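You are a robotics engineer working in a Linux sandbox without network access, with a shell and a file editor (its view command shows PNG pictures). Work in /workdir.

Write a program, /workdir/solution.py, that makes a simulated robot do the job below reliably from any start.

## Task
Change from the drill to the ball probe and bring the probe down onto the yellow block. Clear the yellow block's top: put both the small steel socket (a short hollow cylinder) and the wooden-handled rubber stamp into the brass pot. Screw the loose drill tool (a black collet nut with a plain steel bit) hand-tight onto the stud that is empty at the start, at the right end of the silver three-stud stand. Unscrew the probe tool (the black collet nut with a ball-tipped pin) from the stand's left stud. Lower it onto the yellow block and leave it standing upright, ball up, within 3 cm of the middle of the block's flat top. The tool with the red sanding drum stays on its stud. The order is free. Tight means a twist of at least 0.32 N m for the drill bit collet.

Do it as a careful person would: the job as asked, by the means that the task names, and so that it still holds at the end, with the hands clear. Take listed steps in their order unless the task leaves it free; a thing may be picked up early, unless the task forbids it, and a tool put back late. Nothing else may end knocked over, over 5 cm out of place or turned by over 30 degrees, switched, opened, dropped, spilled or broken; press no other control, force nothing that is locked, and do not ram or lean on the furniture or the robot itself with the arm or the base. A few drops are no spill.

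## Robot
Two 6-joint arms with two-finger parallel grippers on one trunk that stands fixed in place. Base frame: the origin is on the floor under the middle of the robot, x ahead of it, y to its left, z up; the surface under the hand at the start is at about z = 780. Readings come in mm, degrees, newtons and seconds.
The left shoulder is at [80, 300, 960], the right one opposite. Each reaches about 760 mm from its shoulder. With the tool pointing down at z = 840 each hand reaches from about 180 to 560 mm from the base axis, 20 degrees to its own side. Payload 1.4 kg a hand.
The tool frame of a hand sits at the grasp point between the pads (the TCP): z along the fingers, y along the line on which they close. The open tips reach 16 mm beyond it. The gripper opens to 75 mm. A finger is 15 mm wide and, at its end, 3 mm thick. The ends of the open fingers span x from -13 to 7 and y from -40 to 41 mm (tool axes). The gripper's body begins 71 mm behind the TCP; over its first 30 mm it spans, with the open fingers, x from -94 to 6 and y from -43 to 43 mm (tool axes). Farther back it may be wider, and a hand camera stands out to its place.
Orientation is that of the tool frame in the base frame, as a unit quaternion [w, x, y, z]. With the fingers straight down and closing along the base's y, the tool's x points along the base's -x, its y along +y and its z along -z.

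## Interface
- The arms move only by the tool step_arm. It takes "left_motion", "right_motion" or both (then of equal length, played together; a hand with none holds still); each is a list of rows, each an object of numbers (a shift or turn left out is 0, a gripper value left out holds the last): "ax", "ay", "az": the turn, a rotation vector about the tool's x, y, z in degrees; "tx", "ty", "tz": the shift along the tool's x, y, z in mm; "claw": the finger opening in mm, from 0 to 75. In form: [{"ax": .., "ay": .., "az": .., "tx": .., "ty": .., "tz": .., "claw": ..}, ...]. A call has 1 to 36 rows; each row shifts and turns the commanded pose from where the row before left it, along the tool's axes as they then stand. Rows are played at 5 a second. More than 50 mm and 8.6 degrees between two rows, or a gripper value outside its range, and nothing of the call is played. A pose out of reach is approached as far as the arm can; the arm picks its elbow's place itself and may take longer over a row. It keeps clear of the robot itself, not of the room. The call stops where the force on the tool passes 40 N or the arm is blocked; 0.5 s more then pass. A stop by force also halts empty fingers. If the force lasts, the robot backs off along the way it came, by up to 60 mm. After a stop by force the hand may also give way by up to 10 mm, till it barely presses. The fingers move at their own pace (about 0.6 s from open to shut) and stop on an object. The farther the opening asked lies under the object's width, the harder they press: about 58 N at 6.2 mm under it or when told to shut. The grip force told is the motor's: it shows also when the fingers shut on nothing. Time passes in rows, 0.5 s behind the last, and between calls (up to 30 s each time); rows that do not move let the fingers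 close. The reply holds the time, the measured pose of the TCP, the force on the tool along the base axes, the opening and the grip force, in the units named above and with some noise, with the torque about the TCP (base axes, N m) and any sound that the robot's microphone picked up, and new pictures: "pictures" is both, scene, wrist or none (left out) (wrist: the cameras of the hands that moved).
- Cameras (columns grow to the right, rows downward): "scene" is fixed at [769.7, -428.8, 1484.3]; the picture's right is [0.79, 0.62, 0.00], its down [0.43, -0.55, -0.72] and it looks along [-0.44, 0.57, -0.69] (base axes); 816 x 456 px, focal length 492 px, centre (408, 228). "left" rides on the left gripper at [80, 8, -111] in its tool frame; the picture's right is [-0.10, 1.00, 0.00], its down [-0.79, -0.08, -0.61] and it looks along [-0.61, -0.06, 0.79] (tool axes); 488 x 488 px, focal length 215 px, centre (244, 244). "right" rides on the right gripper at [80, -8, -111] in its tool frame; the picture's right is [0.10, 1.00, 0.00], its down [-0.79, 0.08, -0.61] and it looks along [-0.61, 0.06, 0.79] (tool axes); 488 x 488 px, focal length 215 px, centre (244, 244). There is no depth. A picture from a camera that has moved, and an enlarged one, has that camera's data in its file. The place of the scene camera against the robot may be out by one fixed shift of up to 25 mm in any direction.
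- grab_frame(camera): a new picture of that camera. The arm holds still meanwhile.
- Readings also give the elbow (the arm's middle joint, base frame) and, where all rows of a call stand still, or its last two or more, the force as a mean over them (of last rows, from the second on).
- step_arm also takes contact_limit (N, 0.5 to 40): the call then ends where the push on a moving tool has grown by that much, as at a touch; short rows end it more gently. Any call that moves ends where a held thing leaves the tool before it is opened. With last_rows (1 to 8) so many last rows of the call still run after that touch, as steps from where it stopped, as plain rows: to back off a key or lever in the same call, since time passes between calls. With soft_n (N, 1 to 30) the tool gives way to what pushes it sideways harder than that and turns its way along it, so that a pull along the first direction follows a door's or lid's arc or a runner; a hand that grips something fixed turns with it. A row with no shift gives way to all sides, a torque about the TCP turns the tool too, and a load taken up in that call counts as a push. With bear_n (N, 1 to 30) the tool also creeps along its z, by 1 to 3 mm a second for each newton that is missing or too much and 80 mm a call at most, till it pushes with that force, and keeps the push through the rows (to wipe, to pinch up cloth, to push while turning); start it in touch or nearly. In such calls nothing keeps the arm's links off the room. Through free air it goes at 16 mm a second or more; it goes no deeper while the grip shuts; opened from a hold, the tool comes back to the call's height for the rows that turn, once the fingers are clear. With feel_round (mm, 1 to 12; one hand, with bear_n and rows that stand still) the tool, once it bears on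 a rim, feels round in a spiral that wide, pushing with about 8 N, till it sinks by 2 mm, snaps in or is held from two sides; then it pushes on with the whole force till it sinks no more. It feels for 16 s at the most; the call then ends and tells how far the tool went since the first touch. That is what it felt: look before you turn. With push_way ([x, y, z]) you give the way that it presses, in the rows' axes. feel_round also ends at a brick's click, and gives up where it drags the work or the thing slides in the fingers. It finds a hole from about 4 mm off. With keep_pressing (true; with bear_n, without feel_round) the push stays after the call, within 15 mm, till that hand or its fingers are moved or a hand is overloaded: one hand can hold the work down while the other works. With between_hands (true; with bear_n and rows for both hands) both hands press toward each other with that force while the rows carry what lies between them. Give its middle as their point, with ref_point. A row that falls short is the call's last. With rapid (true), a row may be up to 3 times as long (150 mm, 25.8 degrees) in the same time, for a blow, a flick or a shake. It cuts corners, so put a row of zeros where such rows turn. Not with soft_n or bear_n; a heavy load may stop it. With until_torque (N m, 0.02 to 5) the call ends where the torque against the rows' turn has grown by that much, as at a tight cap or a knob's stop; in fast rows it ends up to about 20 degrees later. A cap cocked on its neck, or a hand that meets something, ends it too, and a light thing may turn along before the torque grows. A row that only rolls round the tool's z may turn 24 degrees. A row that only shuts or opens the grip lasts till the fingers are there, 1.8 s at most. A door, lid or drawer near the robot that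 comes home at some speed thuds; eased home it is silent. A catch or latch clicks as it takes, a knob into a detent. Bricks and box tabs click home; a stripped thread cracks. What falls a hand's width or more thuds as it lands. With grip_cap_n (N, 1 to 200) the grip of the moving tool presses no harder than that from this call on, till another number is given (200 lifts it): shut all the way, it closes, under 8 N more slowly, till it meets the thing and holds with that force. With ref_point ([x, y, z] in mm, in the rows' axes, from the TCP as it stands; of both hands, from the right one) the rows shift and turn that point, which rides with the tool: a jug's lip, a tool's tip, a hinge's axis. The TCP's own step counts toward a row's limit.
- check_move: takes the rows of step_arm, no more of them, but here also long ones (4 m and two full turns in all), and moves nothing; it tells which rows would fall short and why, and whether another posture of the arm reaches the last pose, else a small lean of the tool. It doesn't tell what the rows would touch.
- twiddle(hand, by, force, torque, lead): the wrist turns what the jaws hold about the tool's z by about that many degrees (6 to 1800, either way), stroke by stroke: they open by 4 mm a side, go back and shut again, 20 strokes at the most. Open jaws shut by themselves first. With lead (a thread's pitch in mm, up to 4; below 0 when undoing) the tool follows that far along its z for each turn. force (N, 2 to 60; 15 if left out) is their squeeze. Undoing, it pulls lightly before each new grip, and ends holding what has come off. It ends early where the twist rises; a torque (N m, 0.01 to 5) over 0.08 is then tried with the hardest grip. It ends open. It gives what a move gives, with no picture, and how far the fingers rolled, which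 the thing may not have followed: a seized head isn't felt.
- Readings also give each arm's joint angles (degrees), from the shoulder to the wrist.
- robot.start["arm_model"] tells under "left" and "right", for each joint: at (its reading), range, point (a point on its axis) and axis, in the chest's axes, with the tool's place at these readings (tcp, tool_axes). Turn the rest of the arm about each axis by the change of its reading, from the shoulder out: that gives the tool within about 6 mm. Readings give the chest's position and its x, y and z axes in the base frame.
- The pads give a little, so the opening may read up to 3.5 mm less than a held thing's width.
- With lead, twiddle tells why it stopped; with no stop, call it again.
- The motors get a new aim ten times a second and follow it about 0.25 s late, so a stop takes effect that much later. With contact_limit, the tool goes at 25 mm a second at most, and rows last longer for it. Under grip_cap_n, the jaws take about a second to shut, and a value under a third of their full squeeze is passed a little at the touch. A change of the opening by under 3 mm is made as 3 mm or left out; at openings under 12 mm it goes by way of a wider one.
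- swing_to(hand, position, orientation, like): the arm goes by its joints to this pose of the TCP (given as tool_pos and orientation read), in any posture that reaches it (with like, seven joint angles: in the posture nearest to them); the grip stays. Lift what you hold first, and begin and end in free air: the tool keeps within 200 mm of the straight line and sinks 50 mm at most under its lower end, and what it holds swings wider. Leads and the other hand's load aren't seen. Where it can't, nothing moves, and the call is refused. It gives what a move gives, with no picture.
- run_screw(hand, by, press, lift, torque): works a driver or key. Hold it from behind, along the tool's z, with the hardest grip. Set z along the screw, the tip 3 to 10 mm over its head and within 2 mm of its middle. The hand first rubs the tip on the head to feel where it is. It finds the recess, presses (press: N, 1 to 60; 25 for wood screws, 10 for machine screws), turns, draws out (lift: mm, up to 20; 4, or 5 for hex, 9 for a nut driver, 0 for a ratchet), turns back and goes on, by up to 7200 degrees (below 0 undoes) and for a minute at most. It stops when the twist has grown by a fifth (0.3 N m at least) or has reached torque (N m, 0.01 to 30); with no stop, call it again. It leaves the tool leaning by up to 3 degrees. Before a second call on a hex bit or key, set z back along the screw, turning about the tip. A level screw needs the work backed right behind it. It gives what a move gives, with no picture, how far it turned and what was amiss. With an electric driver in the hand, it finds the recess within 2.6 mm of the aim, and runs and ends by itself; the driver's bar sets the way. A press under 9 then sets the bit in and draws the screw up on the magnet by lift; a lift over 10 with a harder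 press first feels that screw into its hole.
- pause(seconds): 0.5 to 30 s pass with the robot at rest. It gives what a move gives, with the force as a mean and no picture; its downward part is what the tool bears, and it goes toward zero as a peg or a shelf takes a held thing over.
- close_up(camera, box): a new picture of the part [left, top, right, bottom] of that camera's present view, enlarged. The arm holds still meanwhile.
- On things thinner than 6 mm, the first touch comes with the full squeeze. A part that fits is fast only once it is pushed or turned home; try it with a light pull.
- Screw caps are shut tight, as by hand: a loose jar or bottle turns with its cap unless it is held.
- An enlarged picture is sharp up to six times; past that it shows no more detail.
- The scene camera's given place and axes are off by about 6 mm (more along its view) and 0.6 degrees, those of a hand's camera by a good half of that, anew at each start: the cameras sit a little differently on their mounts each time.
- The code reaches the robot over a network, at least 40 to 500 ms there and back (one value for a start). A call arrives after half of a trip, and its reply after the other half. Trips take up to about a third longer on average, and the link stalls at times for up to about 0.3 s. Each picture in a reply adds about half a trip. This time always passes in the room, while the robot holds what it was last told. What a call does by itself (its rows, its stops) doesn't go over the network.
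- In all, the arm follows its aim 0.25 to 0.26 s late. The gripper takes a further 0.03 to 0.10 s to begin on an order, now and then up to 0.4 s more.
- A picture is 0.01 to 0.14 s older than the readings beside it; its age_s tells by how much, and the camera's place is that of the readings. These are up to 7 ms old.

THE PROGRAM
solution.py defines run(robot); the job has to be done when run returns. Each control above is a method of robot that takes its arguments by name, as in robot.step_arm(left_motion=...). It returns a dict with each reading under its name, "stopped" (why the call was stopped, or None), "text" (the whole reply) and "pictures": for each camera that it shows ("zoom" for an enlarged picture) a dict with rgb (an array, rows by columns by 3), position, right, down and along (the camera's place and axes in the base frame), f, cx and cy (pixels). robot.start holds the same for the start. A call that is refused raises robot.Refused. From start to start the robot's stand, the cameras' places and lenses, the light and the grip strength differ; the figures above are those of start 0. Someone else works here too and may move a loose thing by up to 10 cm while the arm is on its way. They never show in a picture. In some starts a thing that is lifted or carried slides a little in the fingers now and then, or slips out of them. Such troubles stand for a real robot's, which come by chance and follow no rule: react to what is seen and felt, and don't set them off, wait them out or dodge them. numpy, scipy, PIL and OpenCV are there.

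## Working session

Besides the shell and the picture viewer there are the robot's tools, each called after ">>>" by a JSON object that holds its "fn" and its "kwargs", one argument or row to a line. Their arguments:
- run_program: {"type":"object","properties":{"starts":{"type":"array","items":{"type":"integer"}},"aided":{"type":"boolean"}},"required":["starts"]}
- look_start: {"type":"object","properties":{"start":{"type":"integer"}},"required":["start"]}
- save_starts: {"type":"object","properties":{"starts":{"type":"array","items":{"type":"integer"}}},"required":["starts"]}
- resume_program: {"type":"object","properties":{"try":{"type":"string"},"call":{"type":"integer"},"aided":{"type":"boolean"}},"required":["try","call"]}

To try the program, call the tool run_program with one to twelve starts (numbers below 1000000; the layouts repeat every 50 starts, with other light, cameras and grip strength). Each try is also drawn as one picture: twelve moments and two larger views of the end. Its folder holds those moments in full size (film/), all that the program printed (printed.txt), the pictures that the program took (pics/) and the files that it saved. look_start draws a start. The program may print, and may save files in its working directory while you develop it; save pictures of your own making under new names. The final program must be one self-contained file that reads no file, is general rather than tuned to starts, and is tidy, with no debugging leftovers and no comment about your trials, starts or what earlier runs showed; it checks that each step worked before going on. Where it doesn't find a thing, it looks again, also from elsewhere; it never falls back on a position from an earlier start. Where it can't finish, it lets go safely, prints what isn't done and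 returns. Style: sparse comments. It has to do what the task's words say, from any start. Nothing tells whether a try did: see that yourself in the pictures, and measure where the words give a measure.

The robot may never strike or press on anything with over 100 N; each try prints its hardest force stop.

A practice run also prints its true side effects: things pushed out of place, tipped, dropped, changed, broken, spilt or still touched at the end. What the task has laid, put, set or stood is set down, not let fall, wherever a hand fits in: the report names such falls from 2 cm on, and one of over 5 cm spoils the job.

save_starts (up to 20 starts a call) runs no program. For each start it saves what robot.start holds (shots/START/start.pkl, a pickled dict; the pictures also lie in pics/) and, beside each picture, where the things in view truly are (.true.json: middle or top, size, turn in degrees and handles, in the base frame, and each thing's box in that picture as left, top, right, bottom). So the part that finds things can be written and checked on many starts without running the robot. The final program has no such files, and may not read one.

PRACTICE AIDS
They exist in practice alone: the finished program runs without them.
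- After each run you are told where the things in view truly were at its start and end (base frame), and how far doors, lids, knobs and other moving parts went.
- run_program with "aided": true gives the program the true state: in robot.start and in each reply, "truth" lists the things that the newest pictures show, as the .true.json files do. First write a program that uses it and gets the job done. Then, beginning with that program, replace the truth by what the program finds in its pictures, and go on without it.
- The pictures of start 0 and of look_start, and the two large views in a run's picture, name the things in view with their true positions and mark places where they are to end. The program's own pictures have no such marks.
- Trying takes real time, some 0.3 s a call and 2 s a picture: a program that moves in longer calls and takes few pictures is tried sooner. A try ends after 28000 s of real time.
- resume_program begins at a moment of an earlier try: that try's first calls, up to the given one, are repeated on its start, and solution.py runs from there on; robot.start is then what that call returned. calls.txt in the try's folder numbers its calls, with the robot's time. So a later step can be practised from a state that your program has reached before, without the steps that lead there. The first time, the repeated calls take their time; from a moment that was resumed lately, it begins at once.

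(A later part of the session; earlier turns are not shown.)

```bash
cd /workdir; ls; ls src dev runs | head -120; wc -l src/* dev/core.py; cat dev/build.sh
```

```text
dev
pics
runs
shots
solution.py
src
src_020
start0
summ.py
dev:
__pycache__
band.py
build.sh
cmdtrack.py
col.py
core.py
core_020.py
cover.py
dbg.py
err.py
err2.py
ev.py
exp_screw.py
fake.py
fing.py
fing2.py
fr.py
geo.py
grab.py
kin.py
lib0.py
line.npy
mont.py
p.py
plan.py
replay.py
ring2.py
ringdbg.py
scen.py
shp.py
sol_dev.py
sol_res.py
st48.pkl
state.py
svload.py
vis0.py

runs:
002_start1
004_start0
005_start4
005_start9
006_start1
007_start0
007_start1
008_start1
009_start0
010_start1
011_start1
012_start1
013_start1
014_start1
015_start0
016_start0
017_start0
017_start7
018_start0
018_start7
019_start0
019_start1
019_start2
019_start3
019_start4
019_start5
020_start10
020_start11
020_start12
020_start13
020_start14
020_start15
020_start16
020_start17
020_start18
020_start19
020_start6
020_start8
021_start15
022_start12
023_start16

src:
a_geom.py
b_vision.py
c_arm.py
d_cell.py
e_job.py
   305 src/a_geom.py
   205 src/b_vision.py
   288 src/c_arm.py
   220 src/d_cell.py
   469 src/e_job.py
  1487 dev/core.py
  2974 total
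#!/bin/bash
cat /workdir/src/[a-z]_*.py > /workdir/dev/core.py
```

```bash
cd /workdir; sed -n 1,420p dev/core.py
```

```text
"""Clears the yellow block into the brass pot, mounts the drill tool and stands the probe tool on the block.

Lengths are in mm and angles in degrees. Things are found by fitting their outlines to the pictures;
the stand serves as the target on which both arms are calibrated.
"""
import itertools
from contextlib import suppress
from typing import NamedTuple

import cv2
import numpy as np
from scipy.optimize import least_squares, minimize
from scipy.spatial import ConvexHull, cKDTree
from scipy.spatial.transform import Rotation

TABLE = 780.0
STRAIGHT_ELBOW = 14.0
X, Y, Z = np.eye(3)


class Trouble(Exception):
    pass


class Moved(Trouble):
    pass


# ---------------------------------------------------------------- geometry

def norm(v):
    return np.linalg.norm(v, axis=-1)


def unit(v):
    return v / np.maximum(norm(v), 1e-9)[..., None]


def turn(vector):
    return Rotation.from_rotvec(np.array(vector, float), degrees=True).as_matrix()


def turn_of(R):
    return Rotation.from_matrix(R).as_rotvec(degrees=True)


def angle(a, b):
    return np.degrees(np.arctan2(norm(np.cross(a, b)), a @ b))


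def swing(a, b):
    return turn(unit(np.cross(a, b)) * angle(a, b))


def wrap(degrees, period=360):
    return (degrees + period / 2) % period - period / 2


def bearing(v):
    return np.degrees(np.arctan2(v[1], v[0]))


def square(axes):
    u, _, vt = np.linalg.svd(np.array(axes, float).T)
    return u @ vt


def aimed(heading, tilt):
    """Hand orientation: fingers down, then tilted forward along the heading."""
    return turn(Z * heading) @ turn(-Y * tilt) @ np.diag([-1.0, 1, -1])


def grid(centre, reach, step):
    k = np.arange(-(reach // step), reach // step + 1) * step
    cells = np.array(list(itertools.product(k, k)), float)
    return cells[norm(cells) <= reach] + np.asarray(centre)[:2]


class Pose:
    def __init__(self, p=(0, 0, 0), R=np.eye(3)):
        self.p, self.R = np.array(p, float), R

    def __matmul__(self, other):
        if isinstance(other, Pose):
            return Pose(self.p + self.R @ other.p, self.R @ other.R)
        return np.asarray(other, float) @ self.R.T + self.p

    def __add__(self, shift):
        return Pose(self.p + shift, self.R)

    @property
    def inv(self):
        return Pose(-self.p @ self.R, self.R.T)

    @property
    def axis(self):
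        return self.R[:, 2]

    def moved(self, twist):
        return Pose(self.p + twist[:3], turn(twist[3:]) @ self.R)

    def twist_to(self, other):
        return np.r_[other.p - self.p, turn_of(other.R @ self.R.T)]

    def turned_about(self, point, vector):
        R = turn(vector)
        return Pose(point + R @ (self.p - point), R @ self.R)


def along(a, b, step):
    n = max(1, round(norm(b - a) / step))
    return a + np.outer((np.arange(n) + 0.5) / n, b - a), np.tile(unit(b - a), (n, 1))


def joined(pieces):
    return [np.concatenate(column) for column in zip(*pieces)]


class Lathe:
    """Solid of revolution from (radius, height) pairs; rings are further circles that show as edges."""

    def __init__(self, profile, rings=()):
        self.profile, self.rings = np.array(profile, float), rings
        self.radius, self.top = self.profile.max(0)
        self.bottom = self.profile[0, 1]

    @staticmethod
    def circle(r, z, step):
        a = np.linspace(0, 2 * np.pi, max(10, int(6.3 * r / step)), endpoint=False)
        return np.c_[r * np.cos(a), r * np.sin(a), 0 * a + z], np.c_[-np.sin(a), np.cos(a), 0 * a]

    def edges(self, eye, step):
        pieces = [self.circle(r, z, step) for r, z in self.rings]
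        away, azimuth = max(norm(eye[:2]), 1e-6), np.arctan2(eye[1], eye[0])
        rim = np.vstack([(0, self.bottom), self.profile, (0, self.top)])
        for before, (r, z), after in zip(rim, rim[1:], rim[2:]):
            (r0, z0), (r1, z1) = (r, z) - before, after - (r, z)
            if r > 0.5:
                P, T = self.circle(r, z, step)
                out, up = P[:, :2] @ eye[:2] / r - r, eye[2] - z
                seen = (z0 * out > r0 * up) ^ (z1 * out > r1 * up)
                pieces.append((P[seen], T[seen]))
            if z1 > 0 and abs(cos := (r + r1 * (eye[2] - z) / z1) / away) < 1:
                for a in azimuth + np.arccos(cos) * np.array([1, -1]):
                    radial = np.array([np.cos(a), np.sin(a), 0])
                    pieces.append(along(r * radial + z * Z, (r + r1) * radial + (z + z1) * Z, step))
        return joined(pieces)

    def hides(self, P, eye):
        way = unit(eye - P)
        middle = (self.top + self.bottom) / 2 * Z - P
        size = np.hypot(self.radius, (self.top - self.bottom) / 2)
        near = norm(np.cross(middle, way)) < size
        start = np.maximum((middle * way).sum(1) - size, 0.6)[near]
        ray = P[near, None] + way[near, None] * (start[:, None] + 2 * size * np.linspace(0, 1, 40) ** 1.5)[..., None]
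        heights = self.profile[:, 1] + 1e-6 * np.arange(len(self.profile))
        hidden = np.zeros(len(P), bool)
        hidden[near] = (norm(ray[..., :2]) < np.interp(ray[..., 2], heights, self.profile[:, 0], 0, 0) - 0.02).any(1)
        return hidden

    def distance(self, P):
        rz = np.c_[norm(P[:, :2]), P[:, 2]]
        rim = np.vstack([(0, self.bottom), self.profile, (0, self.top)])
        side, offset = np.diff(rim, axis=0), rz[:, None] - rim[:-1]
        t = np.clip((offset * side).sum(2) / np.maximum((side ** 2).sum(1), 1e-9), 0, 1)
        gap = norm(offset - t[..., None] * side).min(1)
        return np.where(rz[:, 0] < np.interp(rz[:, 1], *self.profile.T[::-1], 0, 0), -gap, gap)

    def skin(self, step):
        rim = np.vstack([(0, self.bottom), self.profile])
        rings = np.vstack([self.profile] + [along(a, b, step)[0] for a, b in zip(rim, rim[1:])])
        return np.vstack([self.circle(r, z, step)[0] for r, z in rings])


class Cup(Lathe):
    """Open vessel; distances are to its wall."""

    def distance(self, P):
        wall = np.interp(P[:, 2], *self.profile.T[::-1]) - 1
        return np.hypot(norm(P[:, :2]) - wall, np.maximum(P[:, 2] - self.top, 0)) - 1

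    def hides(self, P, eye):
        inside = (norm(P[:, :2]) < np.interp(P[:, 2], *self.profile.T[::-1]) - 1) & (P[:, 2] < self.top - 1)
        crossing = P + (eye - P) * ((self.top - P[:, 2]) / (eye[2] - P[:, 2]))[:, None]
        return np.where(inside, norm(crossing[:, :2]) > self.radius - 3, super().hides(P, eye))


class Hull:
    """Convex solid."""

    def __init__(self, corners):
        self.corners = np.array(corners, float)
        hull = ConvexHull(self.corners)
        self.planes, self.faces = hull.equations, hull.simplices
        self.seams = [(*np.delete(hull.simplices[i], k), i, j)
                      for i, others in enumerate(hull.neighbors) for k, j in enumerate(others) if j > i]

    def edges(self, eye, step):
        facing = self.planes @ np.r_[eye, 1] > 0
        ends = [self.corners[[a, b]] for a, b, i, j in self.seams if facing[i] != facing[j]]
        return joined(along(a, b, step) for a, b in ends if norm(b - a) > 4)

    def hides(self, P, eye):
        height = P @ self.planes[:, :3].T + self.planes[:, 3] + 0.05
        rate = (eye - P) @ self.planes[:, :3].T
        t = -height / np.where(abs(rate) < 1e-9, 1e-9, rate)
        return np.where(rate < 0, t, 0).max(1).clip(0) < np.where(rate >= 0, t, 1).min(1).clip(max=1)

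    def distance(self, P):
        return (P @ self.planes[:, :3].T + self.planes[:, 3]).max(1)

    def skin(self, step):
        points = []
        for a, b, c in self.corners[self.faces]:
            n = int(max(norm(b - a), norm(c - a), norm(c - b)) / step) + 1
            points += [a + (i * (b - a) + j * (c - a)) / n for i in range(n + 1) for j in range(n + 1 - i)]
        points = np.vstack([self.corners, points])
        return points[np.unique((points / step).round(), axis=0, return_index=True)[1]]


def box(low, high, chamfer=0.0):
    middle, half = np.add(high, low) / 2, np.subtract(high, low) / 2
    return Hull([middle + sign * (half - chamfer * (1 - keep))
                 for sign in np.array(list(itertools.product((-1, 1), repeat=3))) for keep in np.eye(3)])


class Stance(NamedTuple):
    """A way to rest: points that show the thing's colour, the height for the pads, and its own frame over its footprint.

    widths gives the width between the pads for each hand heading that suits, or for any heading (None).
    """
    spots: np.ndarray = np.zeros((0, 3))
    height: float = 0.0
    widths: dict = {None: 0.0}
    yaws: tuple = (0,)
    body: Pose = Pose()


class Thing:
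    """Rigid set of shapes. Its pose is that of its footprint; its first stance is the upright one."""

    def __init__(self, name, parts, colours=(), stances=(Stance(),), pad=(-1, 0, 10), pose=None):
        self.name, self.pose, self.lost = name, pose, False
        self.colours, self.stances, self.pad = colours, stances, np.array(pad, float)
        self.parts = [part if isinstance(part, tuple) else (part, np.zeros(3)) for part in parts]
        self.points = np.vstack([shape.skin(7) + at for shape, at in self.parts])
        self.rest(stances[0])

    def rest(self, stance):
        self.stance, self.skin, self.width = stance, stance.body @ self.points, min(stance.widths.values())
        self.centre = (self.skin.min(0) + self.skin.max(0)) / 2
        self.size = norm(self.skin - self.centre).max()

    @property
    def standing(self):
        return self.stance is self.stances[0]

    @property
    def headroom(self):
        """How far the hand has to rise from its grasp to be clear above the thing."""
        return self.skin[:, 2].max() - self.stance.height + 30

    def hides(self, P, eye, pose=None):
        back = ((pose or self.pose) @ self.stance.body).inv
        return np.any([shape.hides(back @ P - at, back @ eye - at) for shape, at in self.parts], axis=0)

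    def distance(self, P):
        local = (self.pose @ self.stance.body).inv @ P[norm(P - self.pose @ self.centre) < self.size + 40]
        return min(shape.distance(local - at).min() for shape, at in self.parts) if len(local) else 40.0

    def outline(self, pose, eye, step):
        body = pose @ self.stance.body
        P, T = joined((P + at, T) for shape, at in self.parts for P, T in [shape.edges(body.inv @ eye - at, step)])
        seen = ~self.hides(body @ P, eye, pose)
        return body @ P[seen], T[seen] @ body.R.T


# ---------------------------------------------------------------- shapes of the parts and of the hand

NUT = [(18.1, 0), (20.8, 2), (20.8, 15.8), (16.9, 22)]
DRILL = Lathe(NUT + [(3, 22), (3, 72), (0, 74)])
PROBE = Lathe(NUT + [(13, 22), (13, 42), (11, 44), (2, 44), (2, 66), (4.8, 70), (3.5, 72.5), (0, 74.5)])
DRUM = Lathe(NUT + [(3, 22), (3, 45), (11, 45), (11, 73), (10, 74)])
STUD = Lathe([(14.75, 16), (14.75, 42)])
PLATE = box((-35, -135, 0), (35, 135, 16), 1.9)
STUD_PITCH, NUT_SEAT = 85.0, 36.0
POT = Cup([(36.1, 0), (41.8, 80)], rings=[(41.8, 80), (40, 80)])
POT_FLOOR, STAMP_SEAT = 5.0, 20.0
SOCKET = Lathe([(8.9, 0), (8.9, 28)], rings=[(8.7, 28), (6.8, 28)])
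STAMP = [box((-13.5, -29, 0), (13.5, 29, 3.5), 0.3), box((-15.6, -30.8, 3), (15.6, 30.8, 17), 1.5),
         Lathe([(8.7, 17), (7.2, 36.6), (12.4, 49.7), (15.5, 58), (15.8, 66.3), (14.3, 70.8), (8.6, 75), (0.6, 78.7)])]

# Finger in the tool frame, y from its pad: the edges that the hand camera sees, and cuts (z, back x, thickness).
FINGER_EDGE = np.array([(7, 21.8, -48), (6.6, 16.9, -35.2), (5.9, 7.4, -10.3), (5.9, 2.7, 15.5), (5.5, 1.6, 16.9),
                        (4.5, 0.4, 17.2), (-5, 0.2, 17.2), (-12.5, 0, 7.4), (-25.1, 0.6, -5.2), (-46.1, 2, -29.3)])
FINGER_CUTS = [(17, -5.5, 2.5), (-10, -30, 7.5), (-35, -54, 17), (-50, -90, 23), (-71, -94, 27)]
FINGER = [[Hull([(x, side * y, z) for z, back, thick in cuts for x, y in ((6, 0), (6, thick), (back, 0), (back, thick / 2))])
           for cuts in zip(FINGER_CUTS, FINGER_CUTS[1:])] for side in (1, -1)]
PALM = [box((-94, -43, -101), (7, 43, -61)), box((-76, -32, -190), (-12, 32, -101))]
BOOM = [box((-12, -14, -122), (70, 14, -106)), box((66, -24, -136), (102, 24, -98))]


def hand_parts(opening):
    fingers = [(piece, side * opening / 2 * Y) for side, pieces in zip((1, -1), FINGER) for piece in pieces]
    return fingers + [(piece, np.zeros(3)) for piece in PALM]


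# ---------------------------------------------------------------- vision

# Ranges of brightness, hue and saturation.
ANY = (-999, 999)
BRICK, BRASS, WOOD = (ANY, (8, 38), (0.36, 9)), (ANY, (58, 100), (0.4, 9)), (ANY, (35, 66), (0.25, 9))
YELLOW, BLACK, STEEL = (ANY, (45, 110), (0.2, 9)), ((-9, 0.1), ANY, (-1, 0.15)), (ANY, ANY, (-1, 0.27))
DARK = ((-9, -0.8), ANY, ANY)


class View:
    """A picture with its camera pose (x right, y down, z along) and what blocks its sight."""

    def __init__(self, picture, pose=None, grey=np.zeros(3), blockers=()):
        self.pose = pose or Pose(picture["position"], square([picture[k] for k in ("right", "down", "along")]))
        self.f, self.c = picture["f"], np.array([picture["cx"], picture["cy"]]) - 0.5
        self.log = cv2.GaussianBlur(np.log(picture["rgb"].astype(np.float32) + 20), (0, 0), 0.8)
        self.extent = np.array(self.log.shape[1::-1])
        self.grey, self.blockers = grey, list(blockers)

    def project(self, P):
        local = self.pose.inv @ P
        return self.c + self.f * local[..., :2] / np.maximum(local[..., 2:], 1)

    def rays(self, uv):
        return np.concatenate([(uv - self.c) / self.f, np.ones_like(uv[..., :1])], -1) @ self.pose.R.T

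    def cast(self, uv, plane):
        rays = self.rays(uv)
        return self.pose.p + rays * ((plane.p - self.pose.p) @ plane.axis / (rays @ plane.axis))[..., None]

    def scale(self, point):
        return self.f / max((point - self.pose.p) @ self.pose.axis, 40)

    def shows(self, P, others=()):
        uv = self.project(P)
        seen = ((uv > 2) & (uv < self.extent - 3)).all(-1)
        for thing in [*self.blockers, *others]:
            seen[seen] = ~thing.hides(P[seen], self.pose.p)
        return seen

    def sample(self, uv):
        uv = uv.astype(np.float32)
        return cv2.remap(self.log, uv[..., 0], uv[..., 1], cv2.INTER_LINEAR, borderMode=cv2.BORDER_REPLICATE)

    def normals(self, P, T):
        uv = self.project(P)
        t = unit(self.project(P + 0.1 * T) - uv)
        return uv, np.c_[-t[:, 1], t[:, 0]]

    def tones(self):
        """Brightness against the picture's median, hue (0 red, 90 yellow) and saturation."""
        r, g, b = np.moveaxis(cv2.blur(self.log, (3, 3)) - self.grey, -1, 0)
        return g - np.median(g), np.degrees(np.arctan2(g - b, r - g)), np.hypot(r - g, g - b)

    def mask(self, *colours):
        """Pixels that have any of the colours; all pixels if none is given."""
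        tones = self.tones()
        inside = [np.all([(tone > low) & (tone < high) for tone, (low, high) in zip(tones, colour)], axis=0)
                  for colour in colours or [(ANY, ANY, ANY)]]
        return np.any(inside, axis=0)

    def edge_maps(self, pixels):
        """Edge strength in eight directions, spread over that many pixels."""
        smooth = cv2.GaussianBlur(self.log, (0, 0), max(0.5, pixels / 5))
        gx, gy = (cv2.Sobel(smooth, -1, *d) * max(1, pixels / 5) / 8 for d in ((1, 0), (0, 1)))
        across = [np.minimum(norm(gx * np.cos(a) + gy * np.sin(a)) / 0.08, 1) for a in np.arange(8) * np.pi / 8]
        spread = np.ones((2 * int(pixels / 2) + 1,) * 2)
        return np.array([cv2.dilate((across[k] - 0.8 * across[k - 4]).astype(np.float32), spread) for k in range(8)])

    def nearest_edges(self, uv, normal, reach):
        """Offset and weight of the best edge along each normal; edges that run askew do not count."""
        steps = np.arange(-reach - 1, reach + 1.01, 0.5)
        line = uv[:, None] + normal[:, None] * steps[:, None]
        sideways = normal[:, None, ::-1] * (1.5, -1.5)
        profiles = [self.sample(line + k * sideways) for k in (-1, 0, 1)]
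        profile, skew = sum(profiles) / 3, norm(profiles[0] - profiles[2])[:, 1:-1] / 3
        slope, steps = norm(profile[:, 2:] - profile[:, :-2]), steps[2:-2]
        before, here, after = slope[:, :-2], slope[:, 1:-1], slope[:, 2:]
        peaks = (here >= before) & (here > after) & (skew[:, 1:-1] < 0.55 * here)
        merit = np.minimum(here, 0.2) * peaks * np.exp(-1.5 * (steps / reach) ** 2)
        best = np.arange(len(uv)), merit.argmax(1)
        a, b, c = before[best], here[best], after[best]
        offset = steps[best[1]] + 0.25 * (a - c) / np.minimum(a - 2 * b + c, -1e-6)
        found = merit[best] > 0.015
        return np.where(found, offset, 0), np.minimum(b / 0.1, 1) * found


def align(outline, pose, view, sd, reaches, slack=0.35):
    """Fits a pose so that outline(pose) lies on edges; gives it, the share that does and its information."""
    prior, stiffness = pose, np.diag(1 / np.square(sd))
    for reach in reaches:
        P, T = outline(pose)
        if len(P) <= 5:
            return pose, 0.0, stiffness
        scale, local = view.scale(P.mean(0)), pose.inv @ P
        uv, normal = view.normals(P, T)
        pixels = np.clip(reach * scale, 2, 30)
        offset, weight = view.nearest_edges(uv, normal, pixels)
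        target = uv + normal * offset[:, None]
        for _ in range(3):
            P = pose @ local
            uv = view.project(P)
            miss = ((target - uv) * normal).sum(1)
            rate = np.stack([((view.project(P + 0.01 * e) - uv) * normal).sum(1) / 0.01 for e in np.eye(3)], 1)
            J = np.c_[rate, np.radians(np.cross(P - pose.p, rate))]
            w = weight / (1 + (miss / (0.4 * pixels)) ** 2) ** 2 / (0.6 * pixels) ** 2
            info = J.T @ (J * w[:, None])
            pose = pose.moved(np.linalg.solve(info + stiffness, stiffness @ pose.twist_to(prior) + J.T @ (w * miss)))
    return pose, ((abs(miss) < max(1.0, slack * scale)) & (weight > 0.2)).mean(), info


def fit(thing, pose, view, sd, others=(), reaches=(4, 3, 2, 1.2, 0.8)):
    def outline(pose):
```

```bash
cd /workdir; sed -n 420,800p dev/core.py
```

```text
    def outline(pose):
        step = max(1.0, 2 / view.scale(pose @ thing.centre), thing.size / 60)
        P, T = thing.outline(pose, view.pose.p, step)
        seen = view.shows(P, others)
        return P[seen], T[seen]

    return align(outline, pose, view, sd, reaches, max(0.35, thing.size / 90))


def lookup(image, uv, *layer):
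    u, v = np.moveaxis(uv.round().astype(int), -1, 0)
    h, w = image.shape[-2:]
    return image[(*layer, v.clip(0, h - 1), u.clip(0, w - 1))] * ((u >= 0) & (u < w) & (v >= 0) & (v < h))


def edge_scores(view, maps, P, T, shifts):
    """Mean edge strength under the outline for each shift of it."""
    normal = view.normals(P, T)[1]
    way = np.round(np.arctan2(normal[:, 1], normal[:, 0]) * 8 / np.pi).astype(int) % 8
    return lookup(maps, view.project(P + shifts[:, None]), way).mean(1)


def scan(thing, view, places, attitudes, step, count, mask):
    """The best few poses among all attitudes shifted to all places, by edges and colour."""
    places = places[view.shows(places + attitudes[0] @ thing.centre)]
    maps, scored = {}, []
    cells = np.unique((places + 25) // 50, axis=0, return_inverse=True)[1].ravel()
    for cell, attitude in itertools.product(np.unique(cells), attitudes):
        here = places[cells == cell]
        colour = lookup(mask, view.project(attitude @ thing.stance.spots + here[:, None])).mean(1)
        here, colour = here[colour > 0.45], colour[colour > 0.45]
        if len(here):
            middle = attitude + here.mean(0)
            pixels = 2 * int(np.clip(step * view.scale(middle.p) / 2 + 0.5, 1, 8)) + 1
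            if pixels not in maps:
                maps[pixels] = view.edge_maps(pixels)
            P, T = thing.outline(middle, view.pose.p, max(2.0, thing.size / 20))
            score = edge_scores(view, maps[pixels], P, T, here - here.mean(0)) * (0.5 + colour / 2)
            scored += [(score[i], attitude + here[i]) for i in np.argsort(-score)[:12]]
    best = []
    for _, pose in sorted(scored, key=lambda item: -item[0]):
        gaps = [other.twist_to(pose) for other in best]
        if all(norm(gap[:3]) > 2 * step or norm(gap[3:]) > 20 for gap in gaps):
            best.append(pose)
        if len(best) == count:
            break
    return best


def detect(thing, view, places, attitudes, step, sd, others=(), colour=(), guesses=(), count=4, shown=0.4):
    """Matches as (share of the outline found, pose, information), the best first."""
    matches, mask = [], view.mask(*colour)
    reaches = [r * max(1, step / 3) for r in (4, 3, 2)] + [2, 1.2, 0.8]
    for guess in [*guesses, *scan(thing, view, places, attitudes, step, count, mask)]:
        pose, share, info = fit(thing, guess, view, sd, others, reaches)
        share *= min(1, view.shows(thing.outline(pose, view.pose.p, thing.size / 15)[0], others).mean() / shown)
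        spots = pose @ thing.stance.spots
        if not colour or lookup(mask, view.project(spots[view.shows(spots, others)])).sum() > 0.4 * len(spots):
            matches.append((share, pose, info))
    return sorted(matches, key=lambda match: -match[0]) or [(0.0, None, None)]


def finger_outline(opening):
    lines = [(FINGER_EDGE + opening / 2 * Y) * (1, side, 1) for side in (1, -1)]
    return joined(along(a, b, 1.0) for line in lines for a, b in zip(line, line[1:]))


def find_fingers(view, opening):
    """Shift of the fingers from where a view in the tool frame should show them, and the share of their edges found."""
    P, T = finger_outline(opening)
    depths = np.arange(-16, 17, 2.0)[:, None] * view.pose.axis
    shifts = ((grid((0, 0), 12, 1.0) @ view.pose.R[:, :2].T)[:, None] + depths).reshape(-1, 3)
    scores = edge_scores(view, view.edge_maps(3), P[::3], T[::3], shifts)
    pose, share, _ = align(lambda pose: (pose @ P, T), Pose(shifts[scores.argmax()]), view, [5] * 3 + [0.01] * 3, (1.5, 1, 0.7, 0.7))
    return pose.p, share


def ring_pixels(view, others):
    """Pixels of long dark grey lines on bright yellow."""
    light, _, saturation = view.tones()
    yellow = view.mask(YELLOW)
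    if not yellow.any():
        return np.zeros((0, 2))
    level = np.percentile(light[yellow], 75)
    yellow &= light > level - 0.45
    disc = cv2.getStructuringElement(cv2.MORPH_ELLIPSE, (27, 27))
    dark = cv2.morphologyEx(yellow.astype(np.uint8), cv2.MORPH_CLOSE, disc) > 0
    dark &= (light < level - 0.3) & (saturation < 0.8 * np.median(saturation[yellow]))
    _, labels, stats, _ = cv2.connectedComponentsWithStats(dark.astype(np.uint8))
    uv = np.argwhere(dark & (norm(stats[:, 2:4]) > 60)[labels])[:, ::-1].astype(float)
    return uv[view.shows(view.cast(uv, Pose((TABLE + 55) * Z)), others)]


# ---------------------------------------------------------------- arm

NO_ERROR = np.zeros(9)
SLACK = np.array([0.14, 0.7, 0.33, 0.18, 0.13, 0.14])


class Arm:
    """One arm. Poses are true poses: the readings with the calibrated joint and base errors taken out."""

    def __init__(self, cell, side):
        self.cell, self.side = cell, side
        self.sign = 1 if side == "left" else -1
        model, chest = cell.reading["arm_model"][side], cell.reading["chest position"]
        self.real = norm(np.array(model["axis"])) > 0.5
        self.zero, self.limits, self.axes, points = (np.array(model[k])[self.real] for k in ("at", "range", "axis", "point"))
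        self.points, self.axes = points + chest, unit(self.axes)
        self.cross = [np.cross(np.eye(3), axis) for axis in self.axes]
        self.tool = Pose(np.add(model["tcp"], chest), square(model["tool_axes"]))
        self.error, self.lead = NO_ERROR, np.zeros(6)
        self.wide = View(cell.reading["pictures"][side])
        self.mount = self.pose.inv @ self.wide.pose
        self.lens, self.clarity = self.mount.p, 0.55
        palm = np.median(self.wide.log[-50:-10, 220:268], axis=(0, 1))
        self.grey = palm - palm[1] - (0.03, 0, -0.05)
        self.home, self.away = Pose((290, self.sign * 360, 980), aimed(self.sign * 15, 10)), False
        self.held, self.grip, self.source, self.fixes, self.bodies = None, None, None, [], {}

    def reads(self, key):
        return np.array(self.cell.reading[f"{self.side}_{key}"], float)

    @property
    def joints(self):
        q = self.reads("joint angles")[self.real]
        tool, J = self.forward(q, NO_ERROR)
        return q + J[:3].T @ np.linalg.solve(J[:3] @ J[:3].T + 4 * np.eye(3), self.reads("tool_pos") - tool.p)

    @property
    def opening(self):
        return float(self.reads("grip_width"))

    @property
    def pose(self):
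        return self.forward(self.joints)[0]

    @property
    def heading(self):
        return wrap(bearing(self.pose.R @ Y) - 90)

    def forward(self, q, error=None):
        error = self.error if error is None else error
        link, axes, points = Pose(error[6:]), [], []
        for axis, K, point, a in zip(self.axes, self.cross, self.points, np.radians(q + error[:6] - self.zero)):
            axes.append(link.R @ axis)
            points.append(link @ point)
            R = np.eye(3) + np.sin(a) * K + (1 - np.cos(a)) * K @ K
            link = link @ Pose(point - R @ point, R)
        tool = link @ self.tool
        return tool, np.vstack([np.radians(np.cross(axes, tool.p - points)).T, np.transpose(axes)])

    def solve(self, pose, spare=22.0, q=None):
        """Joint angles for a pose with the elbow bent that much beyond straight, or None."""
        low, high = self.limits[:, 0] + 2, self.limits[:, 1] - 2
        low[2] = STRAIGHT_ELBOW + spare
        weight = np.array([1, 1, 1, 4, 4, 4])
        if q is None:
            q = np.r_[-self.sign * self.heading_to(pose.p), self.zero[1:]]
        for _ in range(16):
            tool, J = self.forward(q)
            miss, J = tool.twist_to(pose) * weight, J * weight[:, None]
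            if norm(miss) < 0.03:
                return q
            step = np.linalg.solve(J.T @ J + 0.002 * np.eye(6), J.T @ miss)
            q = np.clip(q + step * min(1, 30 / abs(step).max()), low, high)
        return None

    def heading_to(self, point):
        return bearing(point - self.points[0])

    def body(self, opening):
        key = round(opening / 2)
        if key not in self.bodies:
            self.bodies[key] = np.vstack([shape.skin(9 if shape in PALM + BOOM else 4) + at
                                          for shape, at in hand_parts(2 * key) + [(shape, 0) for shape in BOOM]])
        return self.bodies[key]

    def gap(self, P, ignore=()):
        return min(40, P[:, 2].min() - TABLE, *(thing.distance(P) for thing in self.cell.things() if thing not in ignore))

    def clearance(self, pose, opening):
        load = [self.grip @ self.held.skin] if self.held else []
        return self.gap(pose @ np.vstack([self.body(opening), *load]))

    def room(self, pose, opening, ignore=()):
        """Clearance of the hand at its work, where the fingers may come nearer to things than the rest."""
        P = self.body(opening)
        fingers = P[:, 2] > -55
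        return min(self.gap(pose @ P[fingers], ignore) + 12, self.gap(pose @ P[~fingers], ignore))

    def choose(self, candidates, opening, ignore=(), rise=25.0, margin=10.0):
        """The best of (cost, pose, ...) that is in reach and free, also that much higher; or None."""
        best = None
        for cost, pose, *rest in sorted(candidates, key=lambda item: item[0]):
            if best and cost > best[0]:
                break
            if (q := self.solve(pose, 19)) is not None and self.solve(pose + rise * Z, 19, q) is not None:
                room = self.room(pose, opening, ignore)
                cost += 2 * max(0, margin + 8 - room) + 0.8 * max(0, STRAIGHT_ELBOW + 42 - q[2])
                if room > margin and (not best or cost < best[0]):
                    best = cost, pose, *rest
        return best

    def play(self, rows, **options):
        reply = self.cell.call("step_arm", **{f"{self.side}_motion": rows}, **options)
        if self.held and self.opening < 10:
            lost, self.held = self.held, None
            lost.pose, lost.lost = self.pose @ self.grip, True
            raise Trouble(f"the {lost.name} slipped out of the fingers")
        return reply["stopped"]

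    def follow(self, path, claw=None, lead=True, **options):
        """Runs through joint angles, leading each joint by the slack of its friction; gives the reason if stopped."""
        rows, q, stopped = [], self.joints, None
        last = self.forward(q + self.lead, NO_ERROR)[0]
        for target in path:
            moves = lead & ((abs(target - q) > 0.1) | ((target - q) * self.lead > 0.9 * SLACK * abs(target - q)))
            self.lead, q = np.where(moves, SLACK * np.sign(target - q), self.lead), np.where(moves, target, q)
            pose = self.forward(target + self.lead, NO_ERROR)[0]
            step, last = last.inv @ pose, pose
            n = int(max(norm(step.p) / 48, norm(turn_of(step.R)) / 8.4)) + 1
            part = turn(turn_of(step.R) / n)
            for k in range(n):
                values = np.r_[step.p / n @ np.linalg.matrix_power(part, k), turn_of(part)]
                rows.append(dict(zip(("tx", "ty", "tz", "ax", "ay", "az"), values.tolist())))
        if claw is not None:
            rows[0]["claw"] = float(np.clip(claw, 0, 75))
        while rows and not stopped:
            stopped, rows = self.play(rows[:36], **options), rows[36:]
        if not stopped:
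            self.lead = np.clip(self.lead + path[-1] - self.joints, -SLACK, SLACK)
        return stopped

    def through(self, poses, **options):
        path = [self.joints]
        for pose in poses:
            path.append(self.solve(pose, 3, path[-1]))
            if path[-1] is None:
                raise Trouble(f"the {self.side} arm does not reach {pose.p.round()}")
        return self.follow(path[1:], **options)

    def line(self, goal, step=15.0, **options):
        start = self.pose
        twist = start.twist_to(goal)
        n = int(max(norm(twist[:3]) / step, norm(twist[3:]) / 6)) + 1
        return self.through([start.moved(twist * (k + 1) / n) for k in range(n)], **options)

    def settle(self, goal, within=1.0, tries=5):
        """Small moves till the hand is that near, twice that in height."""
        for _ in range(tries):
            if norm(self.pose.twist_to(goal) * (1, 1, 0.5, 1, 1, 0.5)) < within or self.line(goal):
                break

    def sink(self, goal):
        """Goes down to a pose without sideways corrections at the end, which would upset the height."""
        self.line(goal + 4 * Z, 5)
        if norm((self.pose.p - goal.p)[:2]) > 2.5:
            self.line(goal + 3 * Z)
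        for k in range(4):
            if (left := self.pose.p[2] - goal.p[2]) > 1:
                self.line(self.pose + -min(left, 5) * Z, lead=not k)

    def feel(self, way, most, first=4.0):
        """Moves up or down by that way, or till it is held back by most mm; gives the way made and that lag."""
        start, sign, asked, made = self.pose.p[2], np.sign(way), 0.0, 0.0
        while made < abs(way) and asked - made < most + 8 * (-sign * self.reads("contact_force")[2] < 3.5):
            step = 4.0 if asked else first
            if self.line(self.pose + sign * step * Z, 5, lead=not asked):
                raise Trouble(f"the {self.side} hand was stopped")
            asked, made = asked + step, sign * (self.pose.p[2] - start)
        return made, asked - made

    def ease(self, lag):
        """Takes a push away without lifting the hand."""
        if lag > 4:
            self.line(self.pose + (lag - 3) * Z, lead=False)

    def upright(self, place, heading):
        """Hand pose that stands the held thing on a place."""
        back = self.grip.inv
        return place @ Pose(R=turn(Z * (heading + 90 - bearing(place.R @ back.R @ Y)))) @ back

    def claw(self, opening, **options):
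        self.play([{"claw": float(np.clip(opening, 0, 75))}, {}], **options)

    def above(self, pose, rise):
        """The pose that much higher, drawn in as far as the reach asks."""
        inward = unit((self.points[0] - pose.p) * (1, 1, 0))
        for back in range(0, 200, 8):
            if self.solve(higher := pose + Z * max(0, rise) + inward * back, 18) is not None:
                return higher
        return pose

    def route(self, goal, opening):
        """The lowest path to the goal that keeps clear of everything, slower where things are near."""
        start, end = self.pose, self.solve(goal, 12)
        if end is None:
            return None
        room = [self.clearance(pose, opening) for pose in (start, goal)]
        best = (-4.0, None)
        for height in [0, *np.arange(min(start.p[2], goal.p[2]) + 25, 1060, 25)]:
            high = [self.solve(self.above(pose, height - pose.p[2]), 3) for pose in (start, goal) if height]
            stops = [self.joints, *high, end]
            if any(q is None for q in stops):
                continue
            path, worst = [], 0.0
            for a, b in zip(stops, stops[1:]):
                t, pose, gap = 0.0, self.forward(a)[0], 10.0
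                while t < 1 and worst > best[0] and abs(b - a).max() > 0.3:
                    speed = self.forward(a + t * (b - a))[1] @ (b - a)
                    t = min(1, t + 1 / max(norm(speed[:3]) / np.clip(gap, 10, 32), norm(speed[3:]) / 6))
                    path.append(a + t * (b - a))
                    pose = self.forward(path[-1])[0]
                    gap = self.clearance(pose, opening)
                    need = min(22, *(r + 0.3 * norm(pose.p - at.p) for r, at in zip(room, (start, goal))))
                    worst = min(worst, gap - need)
                path += path[-1:] * (b is not end)
            if worst > best[0]:
                best = worst, path or [end]
            if worst > -1:
                break
        return best[1]

    def travel(self, goal, claw=None):
        if goal is not self.home:
            self.away = True
            self.cell.other(self).park()
        for _ in range(3):
            path = self.route(goal, max(self.opening, claw or 0))
            if path is None:
                break
            stopped = self.follow(path, claw)
            if not stopped and norm(self.pose.p - goal.p) < 20:
                return
        raise Trouble(f"the {self.side} arm has no free way to {goal.p.round()}")

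    def park(self):
        if self.away:
            self.travel(self.home)
        self.away = False

    def look(self, point=None, reach=50.0):
        """A picture from the hand, enlarged to show that much around the point."""
        for _ in range(3):
            self.wide.pose = self.pose @ self.mount
            picture = self.cell.picture(self.side, self.wide, point, reach)
            if norm(self.forward(self.joints, NO_ERROR)[0] @ self.lens - picture["position"]) < 1:
                break
            self.cell.call("pause", seconds=0.5)
        pose = self.pose
        blockers = [Thing("hand", hand_parts(self.opening), pose=pose)]
        if self.held:
            self.held.pose = pose @ self.grip
            blockers.append(self.held)
        return View(picture, pose @ self.mount, self.grey, blockers)

    def look_in_hand(self, point, reach):
        view = self.look(self.pose @ point, reach)
        view.pose, view.blockers[0].pose = self.mount, Pose()
        del view.blockers[1:]
        return view

    def calibrate_mount(self):
        """Corrects the camera's place by where it shows the fingers, till they have shown clearly."""
        if self.clarity < 0.85:
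            shift, share = find_fingers(self.look_in_hand(np.array([-5, 0, -8]), 85), self.opening)
            if share > self.clarity:
                self.mount, self.clarity = self.mount + -shift, share

    def viewpoint(self, point, distance, zenith, aside=0.0):
        """A free pose from which the point shows above the fingers, as near to that zenith angle as can be."""
        ahead = min(17, zenith)
        for more, farther in itertools.product(range(0, 64, 4), (0, 40, 90)):
            R = aimed(self.heading_to(point) + aside, zenith + more - ahead)
            pose = Pose(point - R @ (self.mount.p + (distance + farther) * (turn(-ahead * Y) @ Z)), R)
            if self.solve(pose) is not None and self.clearance(pose, 75) > 25:
                return pose
        raise Trouble(f"the {self.side} hand has no view of {np.round(point)}")
```

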